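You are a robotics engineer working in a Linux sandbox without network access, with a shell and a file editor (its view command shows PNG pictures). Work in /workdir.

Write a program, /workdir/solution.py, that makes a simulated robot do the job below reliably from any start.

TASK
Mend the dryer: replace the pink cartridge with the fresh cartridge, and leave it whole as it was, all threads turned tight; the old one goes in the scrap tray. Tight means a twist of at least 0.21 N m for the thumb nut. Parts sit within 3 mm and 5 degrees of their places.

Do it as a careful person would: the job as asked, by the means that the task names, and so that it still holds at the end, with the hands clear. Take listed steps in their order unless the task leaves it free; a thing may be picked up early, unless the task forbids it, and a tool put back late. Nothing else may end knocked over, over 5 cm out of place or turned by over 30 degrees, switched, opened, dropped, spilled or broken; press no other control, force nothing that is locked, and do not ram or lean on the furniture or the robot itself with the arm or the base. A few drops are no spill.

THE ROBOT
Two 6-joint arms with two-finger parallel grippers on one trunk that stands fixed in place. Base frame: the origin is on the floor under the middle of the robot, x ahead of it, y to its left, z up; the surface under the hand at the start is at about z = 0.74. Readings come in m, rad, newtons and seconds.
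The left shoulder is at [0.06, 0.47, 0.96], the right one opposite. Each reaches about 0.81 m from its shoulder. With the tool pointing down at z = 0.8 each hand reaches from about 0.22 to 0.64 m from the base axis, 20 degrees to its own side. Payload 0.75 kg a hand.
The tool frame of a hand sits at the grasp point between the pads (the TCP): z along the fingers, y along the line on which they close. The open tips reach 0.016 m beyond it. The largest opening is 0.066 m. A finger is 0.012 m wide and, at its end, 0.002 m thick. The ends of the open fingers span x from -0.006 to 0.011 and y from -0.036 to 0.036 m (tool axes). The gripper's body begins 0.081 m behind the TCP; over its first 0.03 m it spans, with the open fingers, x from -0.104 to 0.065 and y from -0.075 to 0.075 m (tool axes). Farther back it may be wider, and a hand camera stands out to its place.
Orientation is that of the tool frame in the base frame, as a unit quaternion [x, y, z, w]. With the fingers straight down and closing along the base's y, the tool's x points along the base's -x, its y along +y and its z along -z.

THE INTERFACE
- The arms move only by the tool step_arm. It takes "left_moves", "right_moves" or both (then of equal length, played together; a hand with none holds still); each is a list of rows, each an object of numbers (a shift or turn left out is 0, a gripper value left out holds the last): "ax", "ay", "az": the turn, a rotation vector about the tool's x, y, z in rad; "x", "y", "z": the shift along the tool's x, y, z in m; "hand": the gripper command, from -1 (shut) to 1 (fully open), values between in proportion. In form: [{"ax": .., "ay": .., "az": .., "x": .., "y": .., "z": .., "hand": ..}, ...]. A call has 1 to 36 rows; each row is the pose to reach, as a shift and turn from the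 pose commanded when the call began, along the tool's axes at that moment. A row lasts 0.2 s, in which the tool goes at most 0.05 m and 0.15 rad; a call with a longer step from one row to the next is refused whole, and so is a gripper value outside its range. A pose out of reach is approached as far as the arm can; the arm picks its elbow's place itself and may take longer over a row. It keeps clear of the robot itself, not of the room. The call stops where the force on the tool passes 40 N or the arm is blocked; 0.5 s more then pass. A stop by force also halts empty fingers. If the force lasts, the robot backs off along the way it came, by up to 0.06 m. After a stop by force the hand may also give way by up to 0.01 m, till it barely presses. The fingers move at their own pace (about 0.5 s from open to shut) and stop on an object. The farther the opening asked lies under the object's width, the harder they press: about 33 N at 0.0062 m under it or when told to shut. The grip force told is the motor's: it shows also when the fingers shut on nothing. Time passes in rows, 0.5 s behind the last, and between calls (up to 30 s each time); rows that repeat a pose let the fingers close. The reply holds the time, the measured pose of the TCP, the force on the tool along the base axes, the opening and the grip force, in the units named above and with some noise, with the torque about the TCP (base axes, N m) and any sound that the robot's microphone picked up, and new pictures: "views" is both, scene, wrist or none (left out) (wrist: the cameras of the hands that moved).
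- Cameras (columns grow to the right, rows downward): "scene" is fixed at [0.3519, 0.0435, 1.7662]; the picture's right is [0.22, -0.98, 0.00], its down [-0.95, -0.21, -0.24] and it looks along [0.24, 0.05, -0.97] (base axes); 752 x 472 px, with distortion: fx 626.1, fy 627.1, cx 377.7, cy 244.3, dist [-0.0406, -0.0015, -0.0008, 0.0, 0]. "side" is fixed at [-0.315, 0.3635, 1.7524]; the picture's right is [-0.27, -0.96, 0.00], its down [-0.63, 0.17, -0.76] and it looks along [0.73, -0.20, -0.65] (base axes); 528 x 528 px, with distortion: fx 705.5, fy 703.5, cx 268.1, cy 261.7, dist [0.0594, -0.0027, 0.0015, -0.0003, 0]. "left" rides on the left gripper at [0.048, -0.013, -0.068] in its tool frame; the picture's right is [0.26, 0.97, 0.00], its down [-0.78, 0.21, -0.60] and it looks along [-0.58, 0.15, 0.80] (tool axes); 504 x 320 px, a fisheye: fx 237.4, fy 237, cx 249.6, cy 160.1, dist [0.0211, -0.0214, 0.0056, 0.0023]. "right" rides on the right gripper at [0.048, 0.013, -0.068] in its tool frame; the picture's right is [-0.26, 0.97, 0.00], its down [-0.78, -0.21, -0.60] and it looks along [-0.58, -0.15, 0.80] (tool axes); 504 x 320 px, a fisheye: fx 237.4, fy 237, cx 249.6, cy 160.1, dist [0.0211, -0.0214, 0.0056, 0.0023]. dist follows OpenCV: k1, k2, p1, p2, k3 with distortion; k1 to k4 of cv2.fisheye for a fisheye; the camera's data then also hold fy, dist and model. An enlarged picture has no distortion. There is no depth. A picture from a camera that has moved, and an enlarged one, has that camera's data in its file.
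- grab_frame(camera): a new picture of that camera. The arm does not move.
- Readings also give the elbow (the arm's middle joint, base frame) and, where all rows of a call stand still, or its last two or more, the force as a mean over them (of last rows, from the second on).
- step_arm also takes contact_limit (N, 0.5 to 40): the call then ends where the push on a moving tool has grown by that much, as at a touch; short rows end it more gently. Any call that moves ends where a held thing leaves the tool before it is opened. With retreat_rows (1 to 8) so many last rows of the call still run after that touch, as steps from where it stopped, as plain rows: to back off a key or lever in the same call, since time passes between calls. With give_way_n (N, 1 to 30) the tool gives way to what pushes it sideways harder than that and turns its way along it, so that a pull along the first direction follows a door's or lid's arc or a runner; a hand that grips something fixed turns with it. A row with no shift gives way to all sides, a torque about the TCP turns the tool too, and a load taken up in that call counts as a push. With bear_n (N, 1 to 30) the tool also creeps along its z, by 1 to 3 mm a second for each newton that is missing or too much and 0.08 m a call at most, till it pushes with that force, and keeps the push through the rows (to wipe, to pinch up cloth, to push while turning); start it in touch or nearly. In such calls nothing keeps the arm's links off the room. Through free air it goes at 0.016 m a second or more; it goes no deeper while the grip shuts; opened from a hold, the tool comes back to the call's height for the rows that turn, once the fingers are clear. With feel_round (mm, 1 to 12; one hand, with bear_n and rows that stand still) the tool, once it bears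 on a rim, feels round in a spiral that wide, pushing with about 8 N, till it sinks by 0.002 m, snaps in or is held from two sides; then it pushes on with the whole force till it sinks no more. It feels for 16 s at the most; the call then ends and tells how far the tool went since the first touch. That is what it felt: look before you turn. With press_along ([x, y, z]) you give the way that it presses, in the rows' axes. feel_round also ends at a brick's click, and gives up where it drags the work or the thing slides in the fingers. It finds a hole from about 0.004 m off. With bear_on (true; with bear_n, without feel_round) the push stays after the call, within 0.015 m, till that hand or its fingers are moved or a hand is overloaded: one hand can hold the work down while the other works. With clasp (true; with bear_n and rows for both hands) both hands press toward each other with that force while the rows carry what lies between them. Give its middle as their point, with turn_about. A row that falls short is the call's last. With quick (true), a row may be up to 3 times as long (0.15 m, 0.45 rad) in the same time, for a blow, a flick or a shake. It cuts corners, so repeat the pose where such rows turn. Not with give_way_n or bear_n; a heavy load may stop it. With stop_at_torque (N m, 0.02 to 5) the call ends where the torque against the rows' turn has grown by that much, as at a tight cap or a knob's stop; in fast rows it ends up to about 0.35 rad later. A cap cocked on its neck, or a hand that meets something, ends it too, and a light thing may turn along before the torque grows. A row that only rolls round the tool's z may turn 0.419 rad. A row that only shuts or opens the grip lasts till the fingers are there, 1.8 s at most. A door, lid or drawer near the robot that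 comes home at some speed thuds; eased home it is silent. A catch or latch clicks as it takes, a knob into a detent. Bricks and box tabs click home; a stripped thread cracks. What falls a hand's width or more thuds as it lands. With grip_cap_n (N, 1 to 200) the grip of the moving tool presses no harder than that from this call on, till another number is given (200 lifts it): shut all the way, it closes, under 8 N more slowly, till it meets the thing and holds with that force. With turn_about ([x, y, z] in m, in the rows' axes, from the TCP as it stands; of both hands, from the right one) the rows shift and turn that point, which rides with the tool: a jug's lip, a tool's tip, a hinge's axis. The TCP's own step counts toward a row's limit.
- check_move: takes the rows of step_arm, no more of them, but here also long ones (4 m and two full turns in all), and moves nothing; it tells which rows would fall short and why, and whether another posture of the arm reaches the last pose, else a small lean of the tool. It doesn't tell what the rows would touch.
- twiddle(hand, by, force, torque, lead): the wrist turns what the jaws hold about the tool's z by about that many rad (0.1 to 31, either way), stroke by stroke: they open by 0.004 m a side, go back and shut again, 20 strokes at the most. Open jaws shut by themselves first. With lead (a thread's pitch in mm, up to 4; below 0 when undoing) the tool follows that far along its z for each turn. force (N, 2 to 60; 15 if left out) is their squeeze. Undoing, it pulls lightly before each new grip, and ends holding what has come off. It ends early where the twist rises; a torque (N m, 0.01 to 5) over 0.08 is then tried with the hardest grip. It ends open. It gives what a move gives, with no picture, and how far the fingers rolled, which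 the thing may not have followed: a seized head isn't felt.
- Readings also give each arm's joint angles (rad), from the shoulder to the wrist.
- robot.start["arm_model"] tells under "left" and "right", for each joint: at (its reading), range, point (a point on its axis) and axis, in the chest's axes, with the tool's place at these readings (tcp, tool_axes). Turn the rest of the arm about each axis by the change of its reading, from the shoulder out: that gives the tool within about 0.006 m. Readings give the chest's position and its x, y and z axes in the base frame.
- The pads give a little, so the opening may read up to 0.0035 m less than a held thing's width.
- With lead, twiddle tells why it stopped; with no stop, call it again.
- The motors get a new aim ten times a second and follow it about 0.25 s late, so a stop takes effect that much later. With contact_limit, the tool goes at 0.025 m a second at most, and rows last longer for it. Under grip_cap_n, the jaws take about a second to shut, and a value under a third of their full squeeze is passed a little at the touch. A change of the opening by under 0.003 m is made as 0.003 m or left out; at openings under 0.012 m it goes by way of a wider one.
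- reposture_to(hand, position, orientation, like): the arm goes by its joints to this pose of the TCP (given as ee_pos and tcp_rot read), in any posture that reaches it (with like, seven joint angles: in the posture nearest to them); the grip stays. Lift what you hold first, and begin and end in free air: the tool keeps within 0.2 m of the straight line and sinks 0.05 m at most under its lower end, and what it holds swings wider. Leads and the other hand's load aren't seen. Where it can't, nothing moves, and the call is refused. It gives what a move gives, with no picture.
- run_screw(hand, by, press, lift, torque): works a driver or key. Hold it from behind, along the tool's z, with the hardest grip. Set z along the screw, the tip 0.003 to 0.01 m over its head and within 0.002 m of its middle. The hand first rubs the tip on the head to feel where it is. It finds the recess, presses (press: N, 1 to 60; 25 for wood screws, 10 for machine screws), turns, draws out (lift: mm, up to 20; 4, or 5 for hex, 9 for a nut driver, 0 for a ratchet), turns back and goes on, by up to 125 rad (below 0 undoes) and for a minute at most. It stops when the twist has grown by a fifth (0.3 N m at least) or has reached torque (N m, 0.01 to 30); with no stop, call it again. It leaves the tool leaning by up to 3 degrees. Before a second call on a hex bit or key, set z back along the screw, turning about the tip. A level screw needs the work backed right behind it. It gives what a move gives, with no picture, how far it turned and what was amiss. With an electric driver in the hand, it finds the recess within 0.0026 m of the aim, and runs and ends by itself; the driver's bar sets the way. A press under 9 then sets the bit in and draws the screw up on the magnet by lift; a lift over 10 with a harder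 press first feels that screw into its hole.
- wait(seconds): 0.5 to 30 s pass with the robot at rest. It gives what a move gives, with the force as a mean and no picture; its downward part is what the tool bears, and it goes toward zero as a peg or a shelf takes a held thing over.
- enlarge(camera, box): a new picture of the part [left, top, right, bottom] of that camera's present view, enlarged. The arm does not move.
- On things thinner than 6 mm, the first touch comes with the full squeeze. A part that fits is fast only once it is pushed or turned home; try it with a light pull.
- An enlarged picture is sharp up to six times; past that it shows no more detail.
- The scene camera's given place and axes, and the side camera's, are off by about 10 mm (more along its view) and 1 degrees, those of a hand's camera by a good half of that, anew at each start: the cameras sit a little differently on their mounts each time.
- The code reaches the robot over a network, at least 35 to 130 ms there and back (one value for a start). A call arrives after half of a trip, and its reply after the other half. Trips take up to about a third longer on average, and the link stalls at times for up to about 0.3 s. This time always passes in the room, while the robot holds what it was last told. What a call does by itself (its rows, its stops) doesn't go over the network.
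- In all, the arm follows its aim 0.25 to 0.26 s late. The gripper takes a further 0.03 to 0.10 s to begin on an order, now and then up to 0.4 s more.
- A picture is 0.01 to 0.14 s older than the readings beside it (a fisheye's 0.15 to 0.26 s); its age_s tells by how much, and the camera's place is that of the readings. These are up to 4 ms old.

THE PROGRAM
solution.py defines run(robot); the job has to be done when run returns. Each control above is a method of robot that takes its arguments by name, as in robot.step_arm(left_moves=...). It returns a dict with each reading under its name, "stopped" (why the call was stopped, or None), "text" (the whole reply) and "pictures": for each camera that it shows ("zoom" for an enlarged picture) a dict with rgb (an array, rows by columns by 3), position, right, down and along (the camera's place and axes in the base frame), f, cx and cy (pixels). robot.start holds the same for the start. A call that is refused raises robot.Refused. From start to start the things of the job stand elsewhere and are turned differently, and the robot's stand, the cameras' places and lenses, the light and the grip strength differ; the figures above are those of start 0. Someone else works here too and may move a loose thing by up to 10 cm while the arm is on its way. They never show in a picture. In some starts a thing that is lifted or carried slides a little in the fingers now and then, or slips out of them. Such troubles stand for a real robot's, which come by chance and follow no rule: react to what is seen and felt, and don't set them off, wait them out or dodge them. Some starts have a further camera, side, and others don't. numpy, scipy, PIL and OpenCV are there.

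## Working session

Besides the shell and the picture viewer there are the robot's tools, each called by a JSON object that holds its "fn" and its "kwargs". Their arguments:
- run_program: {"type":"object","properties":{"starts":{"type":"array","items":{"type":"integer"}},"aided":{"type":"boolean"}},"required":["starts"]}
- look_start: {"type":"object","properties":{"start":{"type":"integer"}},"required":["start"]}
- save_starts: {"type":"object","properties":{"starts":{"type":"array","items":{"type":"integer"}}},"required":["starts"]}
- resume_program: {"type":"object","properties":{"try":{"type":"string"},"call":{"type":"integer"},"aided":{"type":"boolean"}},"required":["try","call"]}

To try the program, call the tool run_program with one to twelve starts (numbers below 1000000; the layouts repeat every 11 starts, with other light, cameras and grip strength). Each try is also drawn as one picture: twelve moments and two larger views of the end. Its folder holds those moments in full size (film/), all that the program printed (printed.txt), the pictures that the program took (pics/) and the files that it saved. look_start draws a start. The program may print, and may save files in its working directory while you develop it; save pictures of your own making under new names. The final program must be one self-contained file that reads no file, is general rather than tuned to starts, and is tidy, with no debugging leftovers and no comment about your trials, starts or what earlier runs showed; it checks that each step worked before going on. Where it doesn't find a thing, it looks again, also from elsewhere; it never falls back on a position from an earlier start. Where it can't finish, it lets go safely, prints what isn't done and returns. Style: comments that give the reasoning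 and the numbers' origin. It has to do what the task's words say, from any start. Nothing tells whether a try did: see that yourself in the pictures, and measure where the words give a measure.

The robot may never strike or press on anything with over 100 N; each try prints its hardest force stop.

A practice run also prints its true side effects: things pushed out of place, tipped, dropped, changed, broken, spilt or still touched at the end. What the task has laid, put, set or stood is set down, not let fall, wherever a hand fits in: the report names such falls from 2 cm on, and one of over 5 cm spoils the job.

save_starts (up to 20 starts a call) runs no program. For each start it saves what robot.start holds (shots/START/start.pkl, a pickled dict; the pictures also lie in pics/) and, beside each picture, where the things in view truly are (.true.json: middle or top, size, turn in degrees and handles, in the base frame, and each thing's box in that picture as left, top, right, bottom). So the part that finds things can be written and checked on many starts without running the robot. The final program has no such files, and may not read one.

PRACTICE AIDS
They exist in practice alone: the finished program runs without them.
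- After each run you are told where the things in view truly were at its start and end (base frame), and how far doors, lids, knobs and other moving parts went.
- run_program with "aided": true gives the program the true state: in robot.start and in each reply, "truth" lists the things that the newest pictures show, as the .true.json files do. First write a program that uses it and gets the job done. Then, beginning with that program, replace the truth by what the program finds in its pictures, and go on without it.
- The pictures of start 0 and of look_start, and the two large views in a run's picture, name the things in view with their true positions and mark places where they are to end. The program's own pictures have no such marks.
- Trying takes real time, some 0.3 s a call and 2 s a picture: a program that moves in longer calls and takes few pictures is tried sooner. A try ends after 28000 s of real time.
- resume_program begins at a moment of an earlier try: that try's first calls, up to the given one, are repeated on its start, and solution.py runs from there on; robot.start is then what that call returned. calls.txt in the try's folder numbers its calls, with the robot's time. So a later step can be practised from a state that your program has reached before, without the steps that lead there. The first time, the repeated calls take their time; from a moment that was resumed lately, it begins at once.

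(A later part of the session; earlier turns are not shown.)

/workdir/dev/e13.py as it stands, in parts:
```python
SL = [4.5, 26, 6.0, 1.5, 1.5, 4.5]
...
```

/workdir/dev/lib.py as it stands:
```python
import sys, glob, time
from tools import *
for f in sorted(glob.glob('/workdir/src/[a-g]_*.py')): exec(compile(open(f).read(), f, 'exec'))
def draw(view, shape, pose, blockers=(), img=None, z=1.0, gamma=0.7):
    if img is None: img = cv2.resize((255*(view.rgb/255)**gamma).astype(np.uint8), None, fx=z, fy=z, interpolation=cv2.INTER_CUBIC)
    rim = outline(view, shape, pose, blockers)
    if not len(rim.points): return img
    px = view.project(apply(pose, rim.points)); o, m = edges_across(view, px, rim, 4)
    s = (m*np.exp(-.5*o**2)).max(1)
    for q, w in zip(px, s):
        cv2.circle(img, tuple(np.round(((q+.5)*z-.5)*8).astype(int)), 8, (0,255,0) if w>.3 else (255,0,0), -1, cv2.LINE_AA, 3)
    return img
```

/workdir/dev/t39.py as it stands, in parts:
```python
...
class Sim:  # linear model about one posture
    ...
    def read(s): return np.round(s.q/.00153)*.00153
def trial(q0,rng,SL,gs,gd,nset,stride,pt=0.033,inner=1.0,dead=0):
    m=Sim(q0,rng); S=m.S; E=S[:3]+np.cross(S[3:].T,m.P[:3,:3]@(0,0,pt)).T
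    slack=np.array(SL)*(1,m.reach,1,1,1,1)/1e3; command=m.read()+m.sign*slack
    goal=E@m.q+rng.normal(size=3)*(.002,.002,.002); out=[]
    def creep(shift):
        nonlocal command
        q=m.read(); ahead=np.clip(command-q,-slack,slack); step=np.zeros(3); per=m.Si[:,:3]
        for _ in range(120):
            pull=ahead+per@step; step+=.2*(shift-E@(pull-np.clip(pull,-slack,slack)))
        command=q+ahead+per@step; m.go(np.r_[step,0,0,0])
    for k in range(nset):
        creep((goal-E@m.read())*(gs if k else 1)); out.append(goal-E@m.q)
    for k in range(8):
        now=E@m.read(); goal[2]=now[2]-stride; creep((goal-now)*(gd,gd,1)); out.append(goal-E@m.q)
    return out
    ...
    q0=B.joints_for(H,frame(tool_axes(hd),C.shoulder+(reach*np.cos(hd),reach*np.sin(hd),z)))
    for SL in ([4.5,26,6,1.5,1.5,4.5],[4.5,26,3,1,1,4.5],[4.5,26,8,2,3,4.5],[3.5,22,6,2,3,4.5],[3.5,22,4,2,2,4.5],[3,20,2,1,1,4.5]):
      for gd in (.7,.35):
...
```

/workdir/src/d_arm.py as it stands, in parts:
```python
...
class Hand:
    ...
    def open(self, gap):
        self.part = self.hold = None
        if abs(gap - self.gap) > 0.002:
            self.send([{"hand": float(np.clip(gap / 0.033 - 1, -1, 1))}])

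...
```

```bash
cd /workdir/dev && python3 - <<'E'
s=open('t39.py').read()
s=s.replace("def trial(q0,rng,SL,gs,gd,nset,stride,pt=0.033,inner=1.0,dead=0):","def trial(q0,rng,SL,gs,gd,nset,stride,pt=0.033,rate=1.0,its=120,soft=0):")
s=s.replace("command=q+ahead+per@step;","command=command+rate*(q+ahead-command)+per@step;")
s=s.replace("for _ in range(120):","for _ in range(its):")
s=s.replace("step+=.2*(shift-E@(pull-np.clip(pull,-slack,slack)))","step+=.2*(shift-E@(pull-np.clip(pull,-slack,slack)+soft*(np.clip(pull,-slack,slack)-ahead)))")
s=s[:s.index("    for SL in (")]+'''    for SL in ([4.5,26,8,2,3,4.5],[3.5,22,6,2,3,4.5]):
      for gd,rate,soft in ((1,1,0),(.7,.3,0),(.4,.3,0),(.7,0,0),(.4,0,0),(.7,1,.2),(.7,.3,.2),(.7,1,.4),(.7,.3,.4)):
        rng=np.random.default_rng(0); v=np.array([trial(q0,rng,SL,1,gd,3,.002,rate=rate,soft=soft) for _ in range(60)])*1e3
        print(name,SL[:3],gd,rate,soft,np.sqrt((v[...,:2]**2).sum(2).mean(0)),'%.2f'%np.sqrt((v[:,5:,:2]**2).sum(2).mean()),'z %.1f'%np.sqrt((v[:,4:,2]**2).mean()))
'''
open('t39.py','w').write(s)
E
python3 t39.py
```

```text
rod [4.5, 26, 8] 1 1 0 [0.9 0.8 0.7 0.7 0.7 0.7 0.7 0.7 0.7 0.8 0.8] 0.74 z 1.6
rod [4.5, 26, 8] 0.7 0.3 0 [1.  0.9 0.7 0.6 0.7 0.7 0.6 0.6 0.7 0.6 0.7] 0.65 z 1.4
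rod [4.5, 26, 8] 0.4 0.3 0 [0.9 0.8 0.7 0.7 0.8 0.8 0.7 0.7 0.7 0.8 0.9] 0.78 z 1.3
rod [4.5, 26, 8] 0.7 0 0 [0.9 0.8 0.7 0.8 0.8 0.8 0.7 0.7 0.8 0.8 0.7] 0.75 z 1.5
rod [4.5, 26, 8] 0.4 0 0 [0.8 0.8 0.8 0.8 0.9 0.9 0.9 0.9 0.9 0.9 0.9] 0.89 z 1.4
rod [4.5, 26, 8] 0.7 1 0.2 [0.8 0.8 0.8 0.8 0.7 0.7 0.7 0.8 0.7 0.8 0.8] 0.76 z 1.6
rod [4.5, 26, 8] 0.7 0.3 0.2 [0.9 0.9 0.8 0.8 0.7 0.7 0.6 0.6 0.6 0.6 0.7] 0.64 z 1.5
rod [4.5, 26, 8] 0.7 1 0.4 [1.3 1.  1.  0.9 0.8 0.8 0.7 0.7 0.7 0.6 0.7] 0.71 z 1.6
rod [4.5, 26, 8] 0.7 0.3 0.4 [1.3 1.  1.  0.9 0.8 0.8 0.7 0.7 0.7 0.6 0.6] 0.65 z 1.5
rod [3.5, 22, 6] 1 1 0 [0.8 0.7 0.7 0.9 0.8 0.7 0.7 0.8 0.7 0.7 0.8] 0.73 z 1.7
rod [3.5, 22, 6] 0.7 0.3 0 [0.8 0.7 0.6 0.7 0.7 0.7 0.6 0.5 0.6 0.5 0.6] 0.58 z 1.5
rod [3.5, 22, 6] 0.4 0.3 0 [0.9 0.7 0.7 0.8 0.8 0.8 0.8 0.7 0.7 0.6 0.6] 0.71 z 1.5
rod [3.5, 22, 6] 0.7 0 0 [0.8 0.7 0.6 0.7 0.6 0.6 0.7 0.6 0.6 0.6 0.6] 0.61 z 1.5
rod [3.5, 22, 6] 0.4 0 0 [0.9 0.7 0.7 0.8 0.8 0.7 0.6 0.7 0.7 0.7 0.6] 0.67 z 1.5
rod [3.5, 22, 6] 0.7 1 0.2 [1.2 1.  0.9 1.  0.8 0.7 0.7 0.7 0.7 0.7 0.7] 0.71 z 1.6
rod [3.5, 22, 6] 0.7 0.3 0.2 [1.3 0.8 0.8 0.8 0.7 0.7 0.6 0.6 0.6 0.5 0.6] 0.58 z 1.5
rod [3.5, 22, 6] 0.7 1 0.4 [1.6 1.  1.  1.  1.  0.7 0.6 0.6 0.7 0.7 0.6] 0.66 z 1.7
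rod [3.5, 22, 6] 0.7 0.3 0.4 [1.6 1.  1.  1.  0.8 0.8 0.6 0.5 0.6 0.6 0.5] 0.62 z 1.6
rodlow [4.5, 26, 8] 1 1 0 [1.1 0.9 0.9 0.8 0.8 0.8 0.9 0.9 0.8 0.9 0.9] 0.87 z 1.2
rodlow [4.5, 26, 8] 0.7 0.3 0 [1.1 0.9 0.9 0.7 0.9 0.9 0.8 0.9 0.7 0.8 0.8] 0.81 z 1.1
rodlow [4.5, 26, 8] 0.4 0.3 0 [1.1 0.9 0.9 0.8 0.9 1.  0.9 1.  1.  1.  1.1] 1.02 z 1.1
rodlow [4.5, 26, 8] 0.7 0 0 [1.1 0.9 0.9 0.8 0.9 1.  0.9 1.  0.9 0.9 0.9] 0.93 z 1.1
rodlow [4.5, 26, 8] 0.4 0 0 [1.1 0.9 0.9 0.9 1.  1.1 1.  1.2 1.2 1.1 1.2] 1.14 z 1.1
rodlow [4.5, 26, 8] 0.7 1 0.2 [0.8 0.9 0.9 1.  0.9 0.9 0.9 1.  0.9 1.  0.9] 0.93 z 1.1
rodlow [4.5, 26, 8] 0.7 0.3 0.2 [0.8 0.9 0.9 0.9 0.9 0.8 0.8 0.8 0.8 0.8 0.8] 0.77 z 1.1
rodlow [4.5, 26, 8] 0.7 1 0.4 [1.2 1.  0.9 1.1 1.  0.9 0.8 0.9 0.9 0.9 0.9] 0.89 z 1.1
rodlow [4.5, 26, 8] 0.7 0.3 0.4 [1.2 1.  1.  1.1 0.9 0.9 0.8 0.8 0.8 0.7 0.8] 0.80 z 1.1
rodlow [3.5, 22, 6] 1 1 0 [0.9 0.7 0.8 1.2 0.9 0.9 0.8 0.9 1.  0.9 1. ] 0.92 z 1.3
rodlow [3.5, 22, 6] 0.7 0.3 0 [1.  0.7 0.7 0.9 1.  0.8 0.8 0.8 0.7 0.7 0.8] 0.76 z 1.1
rodlow [3.5, 22, 6] 0.4 0.3 0 [0.9 0.7 0.8 1.1 1.  1.1 0.8 0.8 0.8 0.8 0.9] 0.86 z 1.1
rodlow [3.5, 22, 6] 0.7 0 0 [0.9 0.7 0.8 0.9 0.9 0.9 0.7 0.8 0.7 0.8 0.8] 0.78 z 1.1
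rodlow [3.5, 22, 6] 0.4 0 0 [0.9 0.7 0.8 1.  1.  1.  0.8 0.8 0.7 0.8 0.7] 0.82 z 1.1
rodlow [3.5, 22, 6] 0.7 1 0.2 [1.2 0.9 1.  1.1 1.1 1.  0.9 0.9 0.9 0.9 1. ] 0.94 z 1.2
rodlow [3.5, 22, 6] 0.7 0.3 0.2 [1.2 1.  0.9 0.9 1.1 0.8 0.8 0.8 0.8 0.7 0.8] 0.79 z 1.1
rodlow [3.5, 22, 6] 0.7 1 0.4 [1.7 1.  1.1 1.2 1.3 0.9 0.9 0.8 0.7 0.8 1. ] 0.86 z 1.2
rodlow [3.5, 22, 6] 0.7 0.3 0.4 [1.7 1.  1.1 1.1 1.2 0.9 0.7 0.9 0.7 0.8 0.8] 0.82 z 1.3
table [4.5, 26, 8] 1 1 0 [1.2 0.8 0.8 0.7 0.9 0.9 0.8 0.8 1.  0.9 0.9] 0.90 z 0.9
table [4.5, 26, 8] 0.7 0.3 0 [1.2 0.8 0.8 0.8 0.9 0.8 0.8 0.8 0.8 0.8 0.7] 0.79 z 0.9
table [4.5, 26, 8] 0.4 0.3 0 [1.2 0.8 0.8 0.9 0.8 1.  1.1 1.1 1.  1.  0.9] 1.00 z 0.9
table [4.5, 26, 8] 0.7 0 0 [1.2 0.8 0.8 0.9 1.  0.9 0.8 1.  1.  0.9 0.9] 0.93 z 1.0
table [4.5, 26, 8] 0.4 0 0 [1.2 0.8 0.8 1.  1.  1.1 1.1 1.2 1.2 1.2 1.1] 1.15 z 1.0
table [4.5, 26, 8] 0.7 1 0.2 [0.9 1.  0.8 1.2 0.9 0.8 0.9 1.3 1.2 1.3 1.2] 1.16 z 0.9
table [4.5, 26, 8] 0.7 0.3 0.2 [0.9 1.  0.8 1.  0.9 0.9 0.8 1.  1.  1.1 1.1] 1.00 z 0.9
table [4.5, 26, 8] 0.7 1 0.4 [1.3 1.4 1.2 1.6 1.2 0.9 1.  1.4 1.5 1.3 1.6] 1.30 z 0.9
table [4.5, 26, 8] 0.7 0.3 0.4 [1.3 1.4 1.2 1.6 1.2 0.9 0.9 1.2 1.4 1.2 1.3] 1.16 z 0.9
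table [3.5, 22, 6] 1 1 0 [1.  0.8 0.9 1.2 1.1 1.  1.1 1.3 1.2 1.6 1.3] 1.28 z 0.9
table [3.5, 22, 6] 0.7 0.3 0 [1.  0.8 0.9 1.  1.1 1.  0.8 1.  1.  1.  1.1] 1.00 z 0.7
table [3.5, 22, 6] 0.4 0.3 0 [1.  0.8 0.9 1.2 1.2 1.1 0.9 1.  1.  0.9 1.2] 1.02 z 0.7
table [3.5, 22, 6] 0.7 0 0 [1.  0.8 0.9 1.  1.1 0.9 0.8 1.  0.8 1.  1.1] 0.93 z 0.7
table [3.5, 22, 6] 0.4 0 0 [1.  0.8 0.9 1.2 1.1 1.  1.  1.1 0.9 1.  1.1] 1.04 z 0.7
table [3.5, 22, 6] 0.7 1 0.2 [1.5 1.  1.2 1.7 1.7 1.2 1.2 1.4 1.4 1.4 1.8] 1.42 z 0.9
table [3.5, 22, 6] 0.7 0.3 0.2 [1.5 1.  1.2 1.5 1.4 1.2 1.  1.1 1.  0.8 1.2] 1.07 z 0.7
table [3.5, 22, 6] 0.7 1 0.4 [1.8 1.4 1.3 1.7 1.5 1.1 1.2 1.4 1.6 1.6 1.7] 1.46 z 0.9
table [3.5, 22, 6] 0.7 0.3 0.4 [1.9 1.5 1.3 1.5 1.4 1.3 1.1 1.2 1.2 1.2 1.2] 1.20 z 0.8
```

```bash
cd /workdir && wc -l src/*.py && cat src/a_head.py src/b_shapes.py
```

```text
   94 src/a_head.py
  130 src/b_shapes.py
  140 src/c_vision.py
  262 src/d_arm.py
  100 src/e_room.py
  298 src/f_plan.py
  542 src/g_job.py
 1566 total
"""Change the cartridge of the gas dryer.

Nut, lid and jacket come off the dryer's rod and are stood on free table; the pink
cartridge goes to the tray, the fresh one onto the rod, and the rest back on.

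The arm's readings are millimetres and degrees off, far more than the play of the
parts on the rod.  So each grip and each fit is aimed with the hand's own camera:
the outline of a known shape is laid over the picture, and that tells where the
thing lies as seen from the fingers.  Lengths are in m and angles in rad, except
that shapes are written in mm.
"""
import itertools
from collections import namedtuple

import cv2
import numpy as np
from numpy.linalg import inv, norm
from scipy.spatial import ConvexHull
from scipy.spatial.transform import Rotation

UP = np.array([0.0, 0.0, 1.0])
TABLE_Z = 0.74  # from the robot's description


class Trouble(Exception):
    """A step did not work out; the text says which."""


# ---------------------------------------------------------------- poses

def frame(rotation=None, position=(0, 0, 0)):
    pose = np.eye(4)
    if rotation is not None:
        pose[:3, :3] = rotation
    pose[:3, 3] = position
    return pose


def turn(vector):
    return cv2.Rodrigues(np.asarray(vector, float))[0]


def turn_vector(rotation):
    return Rotation.from_matrix(rotation).as_rotvec()


def twist(step):
    """The pose for six numbers: a shift and a rotation vector."""
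    return frame(turn(step[3:]), step[:3])


def untwist(pose):
    return np.r_[pose[:3, 3], turn_vector(pose[:3, :3])]


def apply(pose, points):
    return points @ pose[:3, :3].T + pose[:3, 3]


def moved(pose, shift):
    return frame(pose[:3, :3], pose[:3, 3] + shift)


def standing(position, yaw=0.0):
    return frame(turn(UP * yaw), position)


def carry_over(pose):
    """The matrix that takes a small twist from the frame at pose to the outer frame."""
    rotation = pose[:3, :3]
    lever = np.cross(pose[:3, 3], rotation.T).T
    return np.block([[rotation, lever], [np.zeros((3, 3)), rotation]])


def spread(*deviations):
    return np.diag(np.square(deviations))


def angle_between(a, b):
    return np.arctan2(norm(np.cross(a, b)), np.dot(a, b))


def swing(a, b):
    """The least rotation that takes the direction a to b."""
    axis = np.cross(a, b)
    return turn(axis / max(norm(axis), 1e-9) * angle_between(a, b))


def carried(pose, before, after):
    """A pose moved along with a round part, whose turn about its own axis does not matter."""
    rotation = swing(before[:3, 2], after[:3, 2])
    return frame(rotation @ pose[:3, :3], after[:3, 3] + rotation @ (pose[:3, 3] - before[:3, 3]))


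# ---------------------------------------------------------------- shapes

# An ink tells how the inside of a piece differs from what lies around it, as weights
# of red, green and blue.  ANY takes each change of colour, as bare metal and glass need.
ANY, DARK, YELLOW = (0, 0, 0), (-0.33, -0.33, -0.33), (0.5, 0, -0.5)


class Piece:
    """A convex solid or a flat face, given in mm.  With no ink, it is not looked for."""

    def __init__(self, points, ink=None, clear=False):
        self.points = np.asarray(points, float) / 1000
        self.ink = ink
        flat = np.linalg.matrix_rank(self.points - self.points[0], 1e-6) < 3
        self.faces = None if flat else np.unique(ConvexHull(self.points).equations.round(7), axis=0)
        self.opaque = not flat and not clear
        self.cut = np.zeros(len(self.points), bool)  # corners where the real thing goes on

    def hides(self, points, eye, slack):
        """Which points lie behind this piece, shrunk by slack, as seen from the eye."""
        outside = self.faces[:, :3] @ eye + self.faces[:, 3] + slack
        closing = (points - eye) @ self.faces[:, :3].T
        with np.errstate(divide="ignore", invalid="ignore"):
            at = -outside / closing
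        enters = np.where(closing < 0, at, 0).max(1).clip(0)
        leaves = np.where(closing > 0, at, 1).min(1).clip(max=1)
        return enters < leaves

    def distance(self, points):
        return (points @ self.faces[:, :3].T + self.faces[:, 3]).max(1)

    def raised(self, height, inked=True):
        return Piece((self.points + UP * height) * 1000, self.ink if inked else None, not self.opaque)


def lathe(profile, ink=None, sides=24, clear=False):
    """A round piece about z, from (radius, height) pairs; a single pair makes a disc."""
    angles = np.arange(sides) * 2 * np.pi / sides
    return Piece([(r * np.cos(a), r * np.sin(a), z) for r, z in profile for a in angles], ink, clear)


def block(xs, ys, zs, ink=None, rounding=0.0):
    corners = np.array(list(itertools.product(xs, ys, zs)), float)
    ways = np.array([w for w in itertools.product((-1, 0, 1), repeat=3) if any(w)], float)
    ways /= norm(ways, axis=1)[:, None]
    points = [corner + rounding * (way - out) for corner, out in zip(corners, np.sign(corners - corners.mean(0)))
              for way in ways if (way * out >= 0).all()]
    return Piece(np.unique(points, axis=0), ink)


def fingers(gap, whole=False):
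    """The fingers in the tool frame: their last 26 mm, which are plain wedges and were
    measured in the hand camera's picture, or a hull that holds them up to the body."""
    root = ([(x, y, -75) for x in (-26, 26) for y in (6, 40)] if whole
            else [(x, y, -10) for x in (-10.8, 13.3) for y in (2.7, 13.3)])
    wedge = np.array([(x, y, 16) for x in (-1.7, 8.3) for y in (0, 1.6)] + root) + (0, gap * 500, 0)
    pair = [Piece(wedge * (1, side, 1), DARK) for side in (1, -1)]
    for finger in pair:
        finger.cut[4:] = True
    return pair


# All shapes stand on z = 0.  Their sizes were measured in enlarged pictures.
NUT = [lathe([(7, 0), (7, 3)]), lathe([(16, 3), (16, 16)], DARK, sides=12),
       lathe([(16, 16)], ANY, sides=12), lathe([(4.25, 16)], ANY)]
NUT_UNDERSIDE = [lathe([(7, 0)], ANY), lathe([(4.25, 0)], ANY), lathe([(16, 3)], ANY, sides=12)]
LID = [lathe([(23, 0), (24.5, 2), (24.5, 6)]), lathe([(29, 6), (29, 12), (28, 14.5)], ANY),
       lathe([(28, 14.5)], ANY), lathe([(14, 14.5), (14, 28)], ANY), lathe([(14, 28)], ANY),
       lathe([(4.5, 28)], ANY)]
LID_UNDERSIDE = [lathe([(23, 0)], ANY), lathe([(4.5, 0)], ANY), lathe([(29, 6)], ANY)]
JACKET = [lathe([(27.8, 0), (27.8, 90)], ANY, clear=True), lathe([(27.8, 90)], ANY), lathe([(24.9, 90)], ANY)]
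CARTRIDGE = [lathe([(20.4, 0), (20.4, 7)], ANY), lathe([(20, 7), (20, 68)], ANY),
             lathe([(20.4, 68), (20.4, 75)], ANY), lathe([(20.4, 75)], ANY), lathe([(5.75, 75)], ANY)]
BASE = [block((-44.8, 44.8), (-44.8, 44.8), (0, 24), DARK, rounding=2.7),
        block((44, 66.1), (-11.2, 11.2), (3.2,), ANY), block((-66.1, -44), (-11.2, 11.2), (3.2,), ANY),
        lathe([(24.3, 24), (24.3, 28.4), (22.5, 31)]), lathe([(22.5, 31)], ANY),
        lathe([(4, 31), (4, 144.2), (3, 146)], ANY), lathe([(3, 146)], ANY)]
DRYER_HULL = [block((-45, 45), (-45, 45), (0, 24)), block((-66, 66), (-11, 11), (0, 7)),  # base and tabs
              block((-29, 29), (45, 76), (0, 19)),                                        # nozzles
              lathe([(24.3, 24), (24.3, 31)]), lathe([(4, 31), (4, 146)])]
TRAY = [block((-65, 65), (-60, 60), (0, 35), YELLOW, rounding=3)]
ROD_TOP, TRAY_FLOOR = 0.146, 0.004

# How far a part may be from where it is believed to be: shifts and turns about its middle, base axes.
SEEN_CLOSE = spread(0.002, 0.002, 0.001, 0.005, 0.005, 0.03)
SEEN_FROM_AFAR = spread(0.008, 0.008, 0.001, 0.005, 0.005, 0.08)
ON_THE_ROD = spread(0.0012, 0.0012, 0.004, 0.015, 0.015, 0.03)
LEANING = spread(0.008, 0.008, 0.006, 0.15, 0.15, 0.15)


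class Part:
    """A loose, round part.  seat is the height of its foot on the dryer; rests are the tilts
    in which it can lie on a table; pinches tell at what height of it the fingers take it
    and how wide it is there, right way up and upside down."""

    def __init__(self, name, shape, seat, rests, pinches, underside=()):
        self.name, self.upper, self.underside, self.seat = name, shape, list(underside), seat
        self.rests, self.pinches, self.either_end = np.radians(rests), pinches, max(rests) < 180
        self.hull = [Piece(piece.points * 1000) for piece in shape if piece.faces is not None]
        self.skin = np.vstack([piece.points for piece in self.hull])
        self.radius, self.height = norm(self.skin[:, :2], axis=1).max(), self.skin[:, 2].max()
        self.pose, self.doubt = None, SEEN_FROM_AFAR  # in the base frame, as last seen
        self.on_rod = self.lost = False
        self.refuted = []  # poses in which a close look has not found it

    def shape(self, pose=None):
        return self.upper + self.underside * int((self.pose if pose is None else pose)[2, 2] < 0.5)

    @property
    def grip(self):
        return self.pinches[-int(self.pose[2, 2] < 0.5)][0]

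    @property
    def width(self):
        return self.pinches[-int(self.pose[2, 2] < 0.5)][1]

    def middle(self, pose=None):
        return apply(self.pose if pose is None else pose, UP * self.height / 2)

    def own_doubt(self, pose, doubt):
        """A doubt in the part's own frame, with the turn about its axis left open."""
        into = carry_over(inv(pose) @ frame(None, self.middle(pose)))
        return into @ doubt @ into.T + spread(0, 0, 0, 0, 0, 0.5)

    def resting(self, spot, tilt=0.0, heading=0.0):
        """The pose with its middle over the spot and its lowest point at the spot's height."""
        pose = frame(turn(UP * heading) @ turn([0, tilt, 0]))
        return moved(pose, spot - np.r_[self.middle(pose)[:2], apply(pose, self.skin)[:, 2].min()])
```

```bash
cd /workdir && cat src/d_arm.py && cat dev/e13.py
```

```text
# ---------------------------------------------------------------- the arms

class Chain:
    """The six moving joints: waist, shoulder, elbow, forearm, wrist, roll."""

    def __init__(self, start, side):
        model = start["arm_model"][side]
        chest = frame(np.transpose(start["chest axes"]), start["chest position"])
        self.used = norm(model["axis"], axis=1) > 0.5
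        self.rest = np.array(model["at"])[self.used]
        self.axes = np.array(model["axis"])[self.used] @ chest[:3, :3].T
        self.axes /= norm(self.axes, axis=1)[:, None]
        self.pivots = apply(chest, np.array(model["point"])[self.used])
        self.shoulder = self.pivots[1]
        axes = Rotation.from_matrix(chest[:3, :3] @ np.transpose(model["tool_axes"])).as_matrix()
        self.tool = frame(axes, apply(chest, np.array(model["tcp"])))
        self.low, self.high = np.transpose(model["range"])[:, self.used]
        self.low[2] = 0.42  # the elbow is straight at 0.2, where the arm can't be steered

    def unfold(self, joints):
        """The tool's pose, and its shift and turn for a turn of each joint."""
        pose, axes, pivots = np.eye(4), [], []
        for axis, pivot, angle in zip(self.axes, self.pivots, joints - self.rest):
            axes.append(pose[:3, :3] @ axis)
            pivots.append(apply(pose, pivot))
            rotation = turn(axis * angle)
            pose = pose @ frame(rotation, pivot - rotation @ pivot)
        pose = pose @ self.tool
        return pose, np.vstack([np.cross(axes, pose[:3, 3] - pivots).T, np.transpose(axes)])

    def pose(self, joints):
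        return self.unfold(joints)[0]

    def solve(self, goal, joints):
        """The joints near the given ones that come closest to the goal.  A radian counts
        as only 0.1 m, so that at the end of its reach the tool leans before it falls short."""
        weights = np.array([1, 1, 1, 0.1, 0.1, 0.1])
        for _ in range(25):
            pose, slopes = self.unfold(joints)
            miss = weights * np.r_[goal[:3, 3] - pose[:3, 3], turn_vector(goal[:3, :3] @ pose[:3, :3].T)]
            slopes = slopes * weights[:, None]
            for _ in range(2):
                step = np.linalg.solve(slopes.T @ slopes + 1e-6 * np.eye(6), slopes.T @ miss)
                at_stop = ((joints <= self.low) & (step < 0)) | ((joints >= self.high) & (step > 0))
                slopes = slopes * ~at_stop
            joints = np.clip(joints + step / max(1, abs(step).max() / 0.5), self.low, self.high)
            if abs(step).max() < 1e-4:
                break
        return joints


Sighting = namedtuple("Sighting", "score pose error doubt")


class Hand:
    """One arm with its gripper and camera.  All poses here are the best guess of true ones."""

    ROW = ("x", "y", "z", "ax", "ay", "az")
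    UNKNOWN = spread(0.006, 0.006, 0.008, 0.05, 0.05, 0.05)  # the readings' error, as the description gives it

    def __init__(self, robot, side):
        self.robot, self.side = robot, side
        self.chain = Chain(robot.start, side)
        self.take_readings(robot.start)
        self.command = self.joints.copy()
        picture = robot.start["pictures"][side]
        self.lens = picture["f"], picture["cx"], picture["cy"]
        self.eye, self.eye_known = inv(self.read) @ View(picture).pose, False
        self.error = np.zeros(6)  # shift and turn about the TCP, base axes, from the read pose to the true one
        self.fixes = []           # (joints, error, its covariance) as the camera has found them
        self.part = self.hold = None  # what is in the fingers, and its pose in the tool frame

    def take_readings(self, reply):
        def reading(name):
            return np.array(reply[f"{self.side}_{name}"], float)
        # The joints' angles are rounded to 1 mrad; the position, told to 0.1 mm, refines them.
        joints = reading("joint angles")[self.chain.used]
        pose, slopes = self.chain.unfold(joints)
        self.joints = joints + np.linalg.pinv(slopes[:3]) @ (reading("ee_pos") - pose[:3, 3])
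        self.read = self.chain.pose(self.joints)
        self.gap, self.torque = float(reading("finger_gap")), reading("ft_torque")

    def slack(self):
        """A joint sticks until its command is this far ahead of it (measured by moving each one
        to and fro).  The shoulder's friction grows with the arm's weight on it, so with the reach."""
        reach = norm((self.read[:3, 3] - self.chain.shoulder)[:2])
        return np.array([4.5, 26 * reach, 2.5, 1.0, 1.0, 4.5]) / 1000

    # ---- where the hand truly is

    def corrected(self, read, sign=1):
        return frame(turn(sign * self.error[3:]) @ read[:3, :3], read[:3, 3] + sign * self.error[:3])

    @property
    def pose(self):
        return self.corrected(self.read)

    @property
    def camera(self):
        return self.pose @ self.eye

    def pose_at(self, joints):
        return self.corrected(self.chain.pose(joints))

    def joints_for(self, goal, near):
        return self.chain.solve(self.corrected(goal, -1), near)

    def nearest_fix(self, joints):
        """The error found in the most similar posture, and how far it can be trusted in this one.
        The error changes by about 4 mm and 0.03 rad per radian of the joints, hardly with the roll."""
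        if not self.fixes:
            return np.zeros(6), self.UNKNOWN
        apart = [norm((joints - fix[0]) * (1, 1, 1, 1, 1, 0.15)) for fix in self.fixes]
        index = np.argmin(apart - 0.01 * np.arange(len(apart)))  # the newer, the better
        shift, tilt = 0.0005 + 0.006 * min(apart[index], 1.2), 0.003 + 0.04 * min(apart[index], 1.2)
        return self.fixes[index][1], self.fixes[index][2] + spread(shift, shift, shift, tilt, tilt, tilt)

    # ---- seeing

    def look(self, half_width=0.5, below=0.0):
        """A picture from the top edge of the fisheye, which looks along the fingers, down to
        a little below its middle; both measures are in radians from that middle."""
        self.take_readings(self.robot.wait(seconds=0.5))  # the picture is up to 0.26 s old
        self.check_hold(None)
        f, cx, cy = self.lens
        box = [cx - half_width * f, 0, cx + half_width * f, cy + below * f]
        return View(self.robot.enlarge(camera=self.side, box=[int(v) for v in box])["pictures"]["zoom"])

    def find_eye(self):
        """The camera sits some 5 mm off its told place; the fingers in its picture give the true one."""
        for gap in (0.066, 0.045, 0.03):
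            self.open(gap)
            fit = match(self.look(0.6, 0.3), fingers(self.gap), inv(self.eye),
                        spread(0.006, 0.006, 0.006, 0.004, 0.004, 0.004), tries=12, reach=45)
            if fit.score > 0.5:
                self.eye, self.eye_known = inv(fit.pose), True
                return
        raise Trouble(f"the {self.side} camera does not make out its fingers")

    def in_the_way(self, others=()):
        """What may hide something from the camera: the fingers, their load, and other (pose, shape)s."""
        blockers = [(inv(self.eye), fingers(self.gap, whole=True))]
        if self.part:
            blockers.append((inv(self.eye) @ self.hold, self.part.hull))
        return blockers + [(inv(self.camera) @ pose, shape) for pose, shape in others]

    def sight(self, view, shape, pose, doubt, others=(), tells_tilt=True, **search):
        """Looks for a shape near a pose that is known up to the covariance doubt.  What the picture
        shows amiss is shared out between the thing and the hand by how unsure each one is."""
        expected = inv(self.camera) @ pose
        effect = -carry_over(inv(pose) @ frame(None, self.pose[:3, 3]))
        own = self.nearest_fix(self.joints)[1]
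        for slop in (0, 1):  # the second time, as if the hand were as unsure as at the start
            own = own + slop * self.UNKNOWN
            both = doubt + effect @ own @ effect.T
            fit = match(view, shape, expected, both, self.in_the_way(others), **search)
            if fit.score > SEEN:
                break
            search = {"tries": 32, "reach": 45}
        if not tells_tilt:
            middle = fit.pose @ frame(None, np.vstack([piece.points for piece in shape]).mean(0))
            fit = Fit(carried(fit.pose, middle, frame(expected[:3, :3], middle[:3, 3])), both, fit.score)
        pose = pose @ twist(doubt @ inv(both) @ untwist(inv(expected) @ fit.pose))
        tool = pose @ inv(fit.pose) @ inv(self.eye)
        gain = own @ effect.T @ inv(both)
        error = np.r_[tool[:3, 3] - self.read[:3, 3], turn_vector(tool[:3, :3] @ self.read[:3, :3].T)]
        return Sighting(fit.score, pose, error, own - gain @ (both - fit.spread) @ gain.T)

    def believe(self, sighting):
        self.error = sighting.error
        self.fixes.append((self.joints, sighting.error, sighting.doubt))

    # ---- moving

    def send(self, rows, **options):
        try:
            reply = self.robot.step_arm(**{f"{self.side}_moves": rows}, **options)
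        except self.robot.Refused as refusal:
            raise Trouble(f"a move of the {self.side} arm was refused: {refusal}") from None
        self.take_readings(reply)
        if reply["stopped"]:
            self.command = self.joints.copy()  # after a stop the robot aims at where it is
        return reply["stopped"]

    def follow(self, path, pressing=False):
        """Goes through joint positions, each joint's command ahead by its slack.  When pressing,
        what the arm has stayed behind is a push to be kept; in free air it is sag, and is written off."""
        for first in range(0, len(path), 20):
            slack = self.slack()
            if not pressing:
                self.command = self.joints + np.clip(self.command - self.joints, -slack, slack)
            origin, at, rows = inv(self.chain.pose(self.command)), self.joints, []
            for joints in path[first:first + 20]:
                moves = abs(joints - at) > 0.001  # the encoders count in steps of 1.5 mrad
                self.command = np.where(moves, joints + np.sign(joints - at) * slack, self.command)
                at = np.where(moves, joints, at)
                rows.append(dict(zip(self.ROW, untwist(origin @ self.chain.pose(self.command)).tolist())))
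            self.check_hold(self.send(rows + rows[-1:]))

    def check_hold(self, stopped):
        if self.part and (self.gap < self.part.width - 0.008 or "left the tool" in (stopped or "")):
            name, self.part = self.part.name, None
            raise Trouble(f"the {name} slipped out")
        if stopped:
            raise Trouble(f"the {self.side} arm was stopped: {stopped}")

    def straight(self, joints, goal, stride):
        """The joint positions along a straight line, stride m or 0.1 rad apart at most."""
        start = self.pose_at(joints)
        shift, rotation = goal[:3, 3] - start[:3, 3], turn_vector(goal[:3, :3] @ start[:3, :3].T)
        count = int(max(norm(shift) / stride, norm(rotation) / 0.1)) + 1
        path = [joints]
        for share in np.arange(1, count + 1) / count:
            between = frame(turn(rotation * share) @ start[:3, :3], start[:3, 3] + shift * share)
            path.append(self.joints_for(between, path[-1]))
        return path[1:]

    def thinned(self, path):
        """Leaves out what positions it can, keeping the rows within 0.03 m and 0.11 rad."""
        poses, kept = [self.chain.pose(joints) for joints in path], []
        last = self.read
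        for joints, pose, following in zip(path, poses, poses[1:]):
            step = untwist(inv(last) @ following)
            if norm(step[:3]) > 0.03 or norm(step[3:]) > 0.11:
                kept.append(joints)
                last = pose
        return kept + path[-1:]

    def line(self, goal, stride=0.01, pressing=False):
        self.follow(self.straight(self.joints, goal, stride), pressing)

    def settle(self, goal, point=(0, 0, 0), within=0.0007):
        """Nudges the hand until a point of the tool frame is over its goal; tells whether it got there."""
        for _ in range(7):
            miss = apply(self.pose, np.array(point)) - apply(goal, np.array(point))
            askew = angle_between(self.pose[:3, 2], goal[:3, 2])
            if norm(miss[:2]) < within and abs(miss[2]) < 0.0015 and askew < 0.012:
                return True
            self.line(goal)
        return False

    def relax(self):
        """Takes the push out of the arm by aiming at where it is."""
        row = untwist(inv(self.chain.pose(self.command)) @ self.read)
        self.command = self.joints.copy()
        self.check_hold(self.send([dict(zip(self.ROW, row.tolist()))] * 2))

    def roll(self, angle, stride=0.4, **options):
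        """Turns the tool about its z and nothing else; tells why it stopped, if it did."""
        count = int(abs(angle) / stride) + 1
        self.command[5] -= angle  # the last joint's axis is the tool's -z
        return self.send([{"az": angle * (i + 1) / count} for i in range(count)], **options)

    def open(self, gap):
        self.part = self.hold = None
        if abs(gap - self.gap) > 0.002:
            self.send([{"hand": float(np.clip(gap / 0.033 - 1, -1, 1))}])

    def shut(self):
        self.send([{"hand": -1.0}])


SL = [4.5, 26, 6.0, 1.5, 1.5, 4.5]
def slack2(self):
    reach = norm((self.read[:3, 3] - self.chain.shoulder)[:2])
    return np.array(SL) * (1, reach, 1, 1, 1, 1) / 1000
def creep(self, shift, point=(0, 0, 0), pressing=False):
    slack = slack2(self)
    if not pressing:
        self.command = self.joints + np.clip(self.command - self.joints, -slack, slack)
    aim, slopes = self.chain.unfold(self.command)
    per_shift = np.linalg.pinv(slopes)[:, :3]
    effect = slopes[:3] + np.cross(slopes[3:].T, aim[:3, :3] @ point).T
    ahead = np.clip(self.command - self.joints, -slack, slack); step = np.zeros(3)
    for _ in range(200):
        pull = ahead + per_shift @ step
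        step += 0.2 * (shift - effect @ (pull - np.clip(pull, -slack, slack)))
    self.command = self.chain.solve(moved(aim, step), self.command)
    self.check_hold(self.send([dict(zip(self.ROW, (step @ aim[:3, :3]).tolist()))] * 2))
def main(robot):
    global SL
    j = Job(robot); h = j.left; rng = np.random.default_rng(1); res = {}
    for name, hd, reach, z, pt in (('rod', -0.43, 0.55, 0.0, 0.033), ('table', 0.3, 0.42, -0.14, 0.03)):
      home = frame(tool_axes(hd), h.chain.shoulder + (reach*np.cos(hd), reach*np.sin(hd), z)); pt = np.array([0, 0, pt])
      j.hover(h); j.travel(h, home)
      for trial in range(32 if name == 'rod' else 20):
        var = 'ABCD'[trial % 4]; SL = {'C': [4.5, 26, 3.0, 1.0, 1.0, 4.5], 'D': [4.5, 28, 9.0, 2, 2, 4.5]}.get(var, [4.5, 26, 6.0, 1.5, 1.5, 4.5])
        goal = moved(home, rng.normal(size=3) * 0.003)
        h.line(moved(goal, np.r_[rng.normal(size=2) * 0.02, 0.01])); h.line(goal)
        miss = lambda: apply(goal, pt) - apply(h.pose, pt)
        log = [np.r_[miss(), 0]]
        for k in range(4):
            if var == 'A': h.line(goal)
            else: creep(h, miss(), pt)
            log.append(np.r_[miss(), angle_between(h.pose[:3, 2], goal[:3, 2])])
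        for k in range(6):
            goal = moved(goal, UP * (h.pose[2, 3] - 0.002 - goal[2, 3]))
            if var == 'A': h.line(goal, 0.005)
            else: creep(h, miss() * (0.7, 0.7, 1), pt)
            log.append(np.r_[miss(), angle_between(h.pose[:3, 2], goal[:3, 2])])
        res.setdefault((name, var), []).append(log)
    pickle.dump(res, open('res.pkl', 'wb'))
    for k, v in sorted(res.items()):
        v = np.array(v) * 1e3; rms = lambda a: np.sqrt((a**2).mean(0))
        print(k, 'lat', rms(norm(v[..., :2], axis=2)).round(1), 'z', rms(v[..., 2]).round(1), 'tilt %.0f' % rms(v[:, -1, 3]))
```

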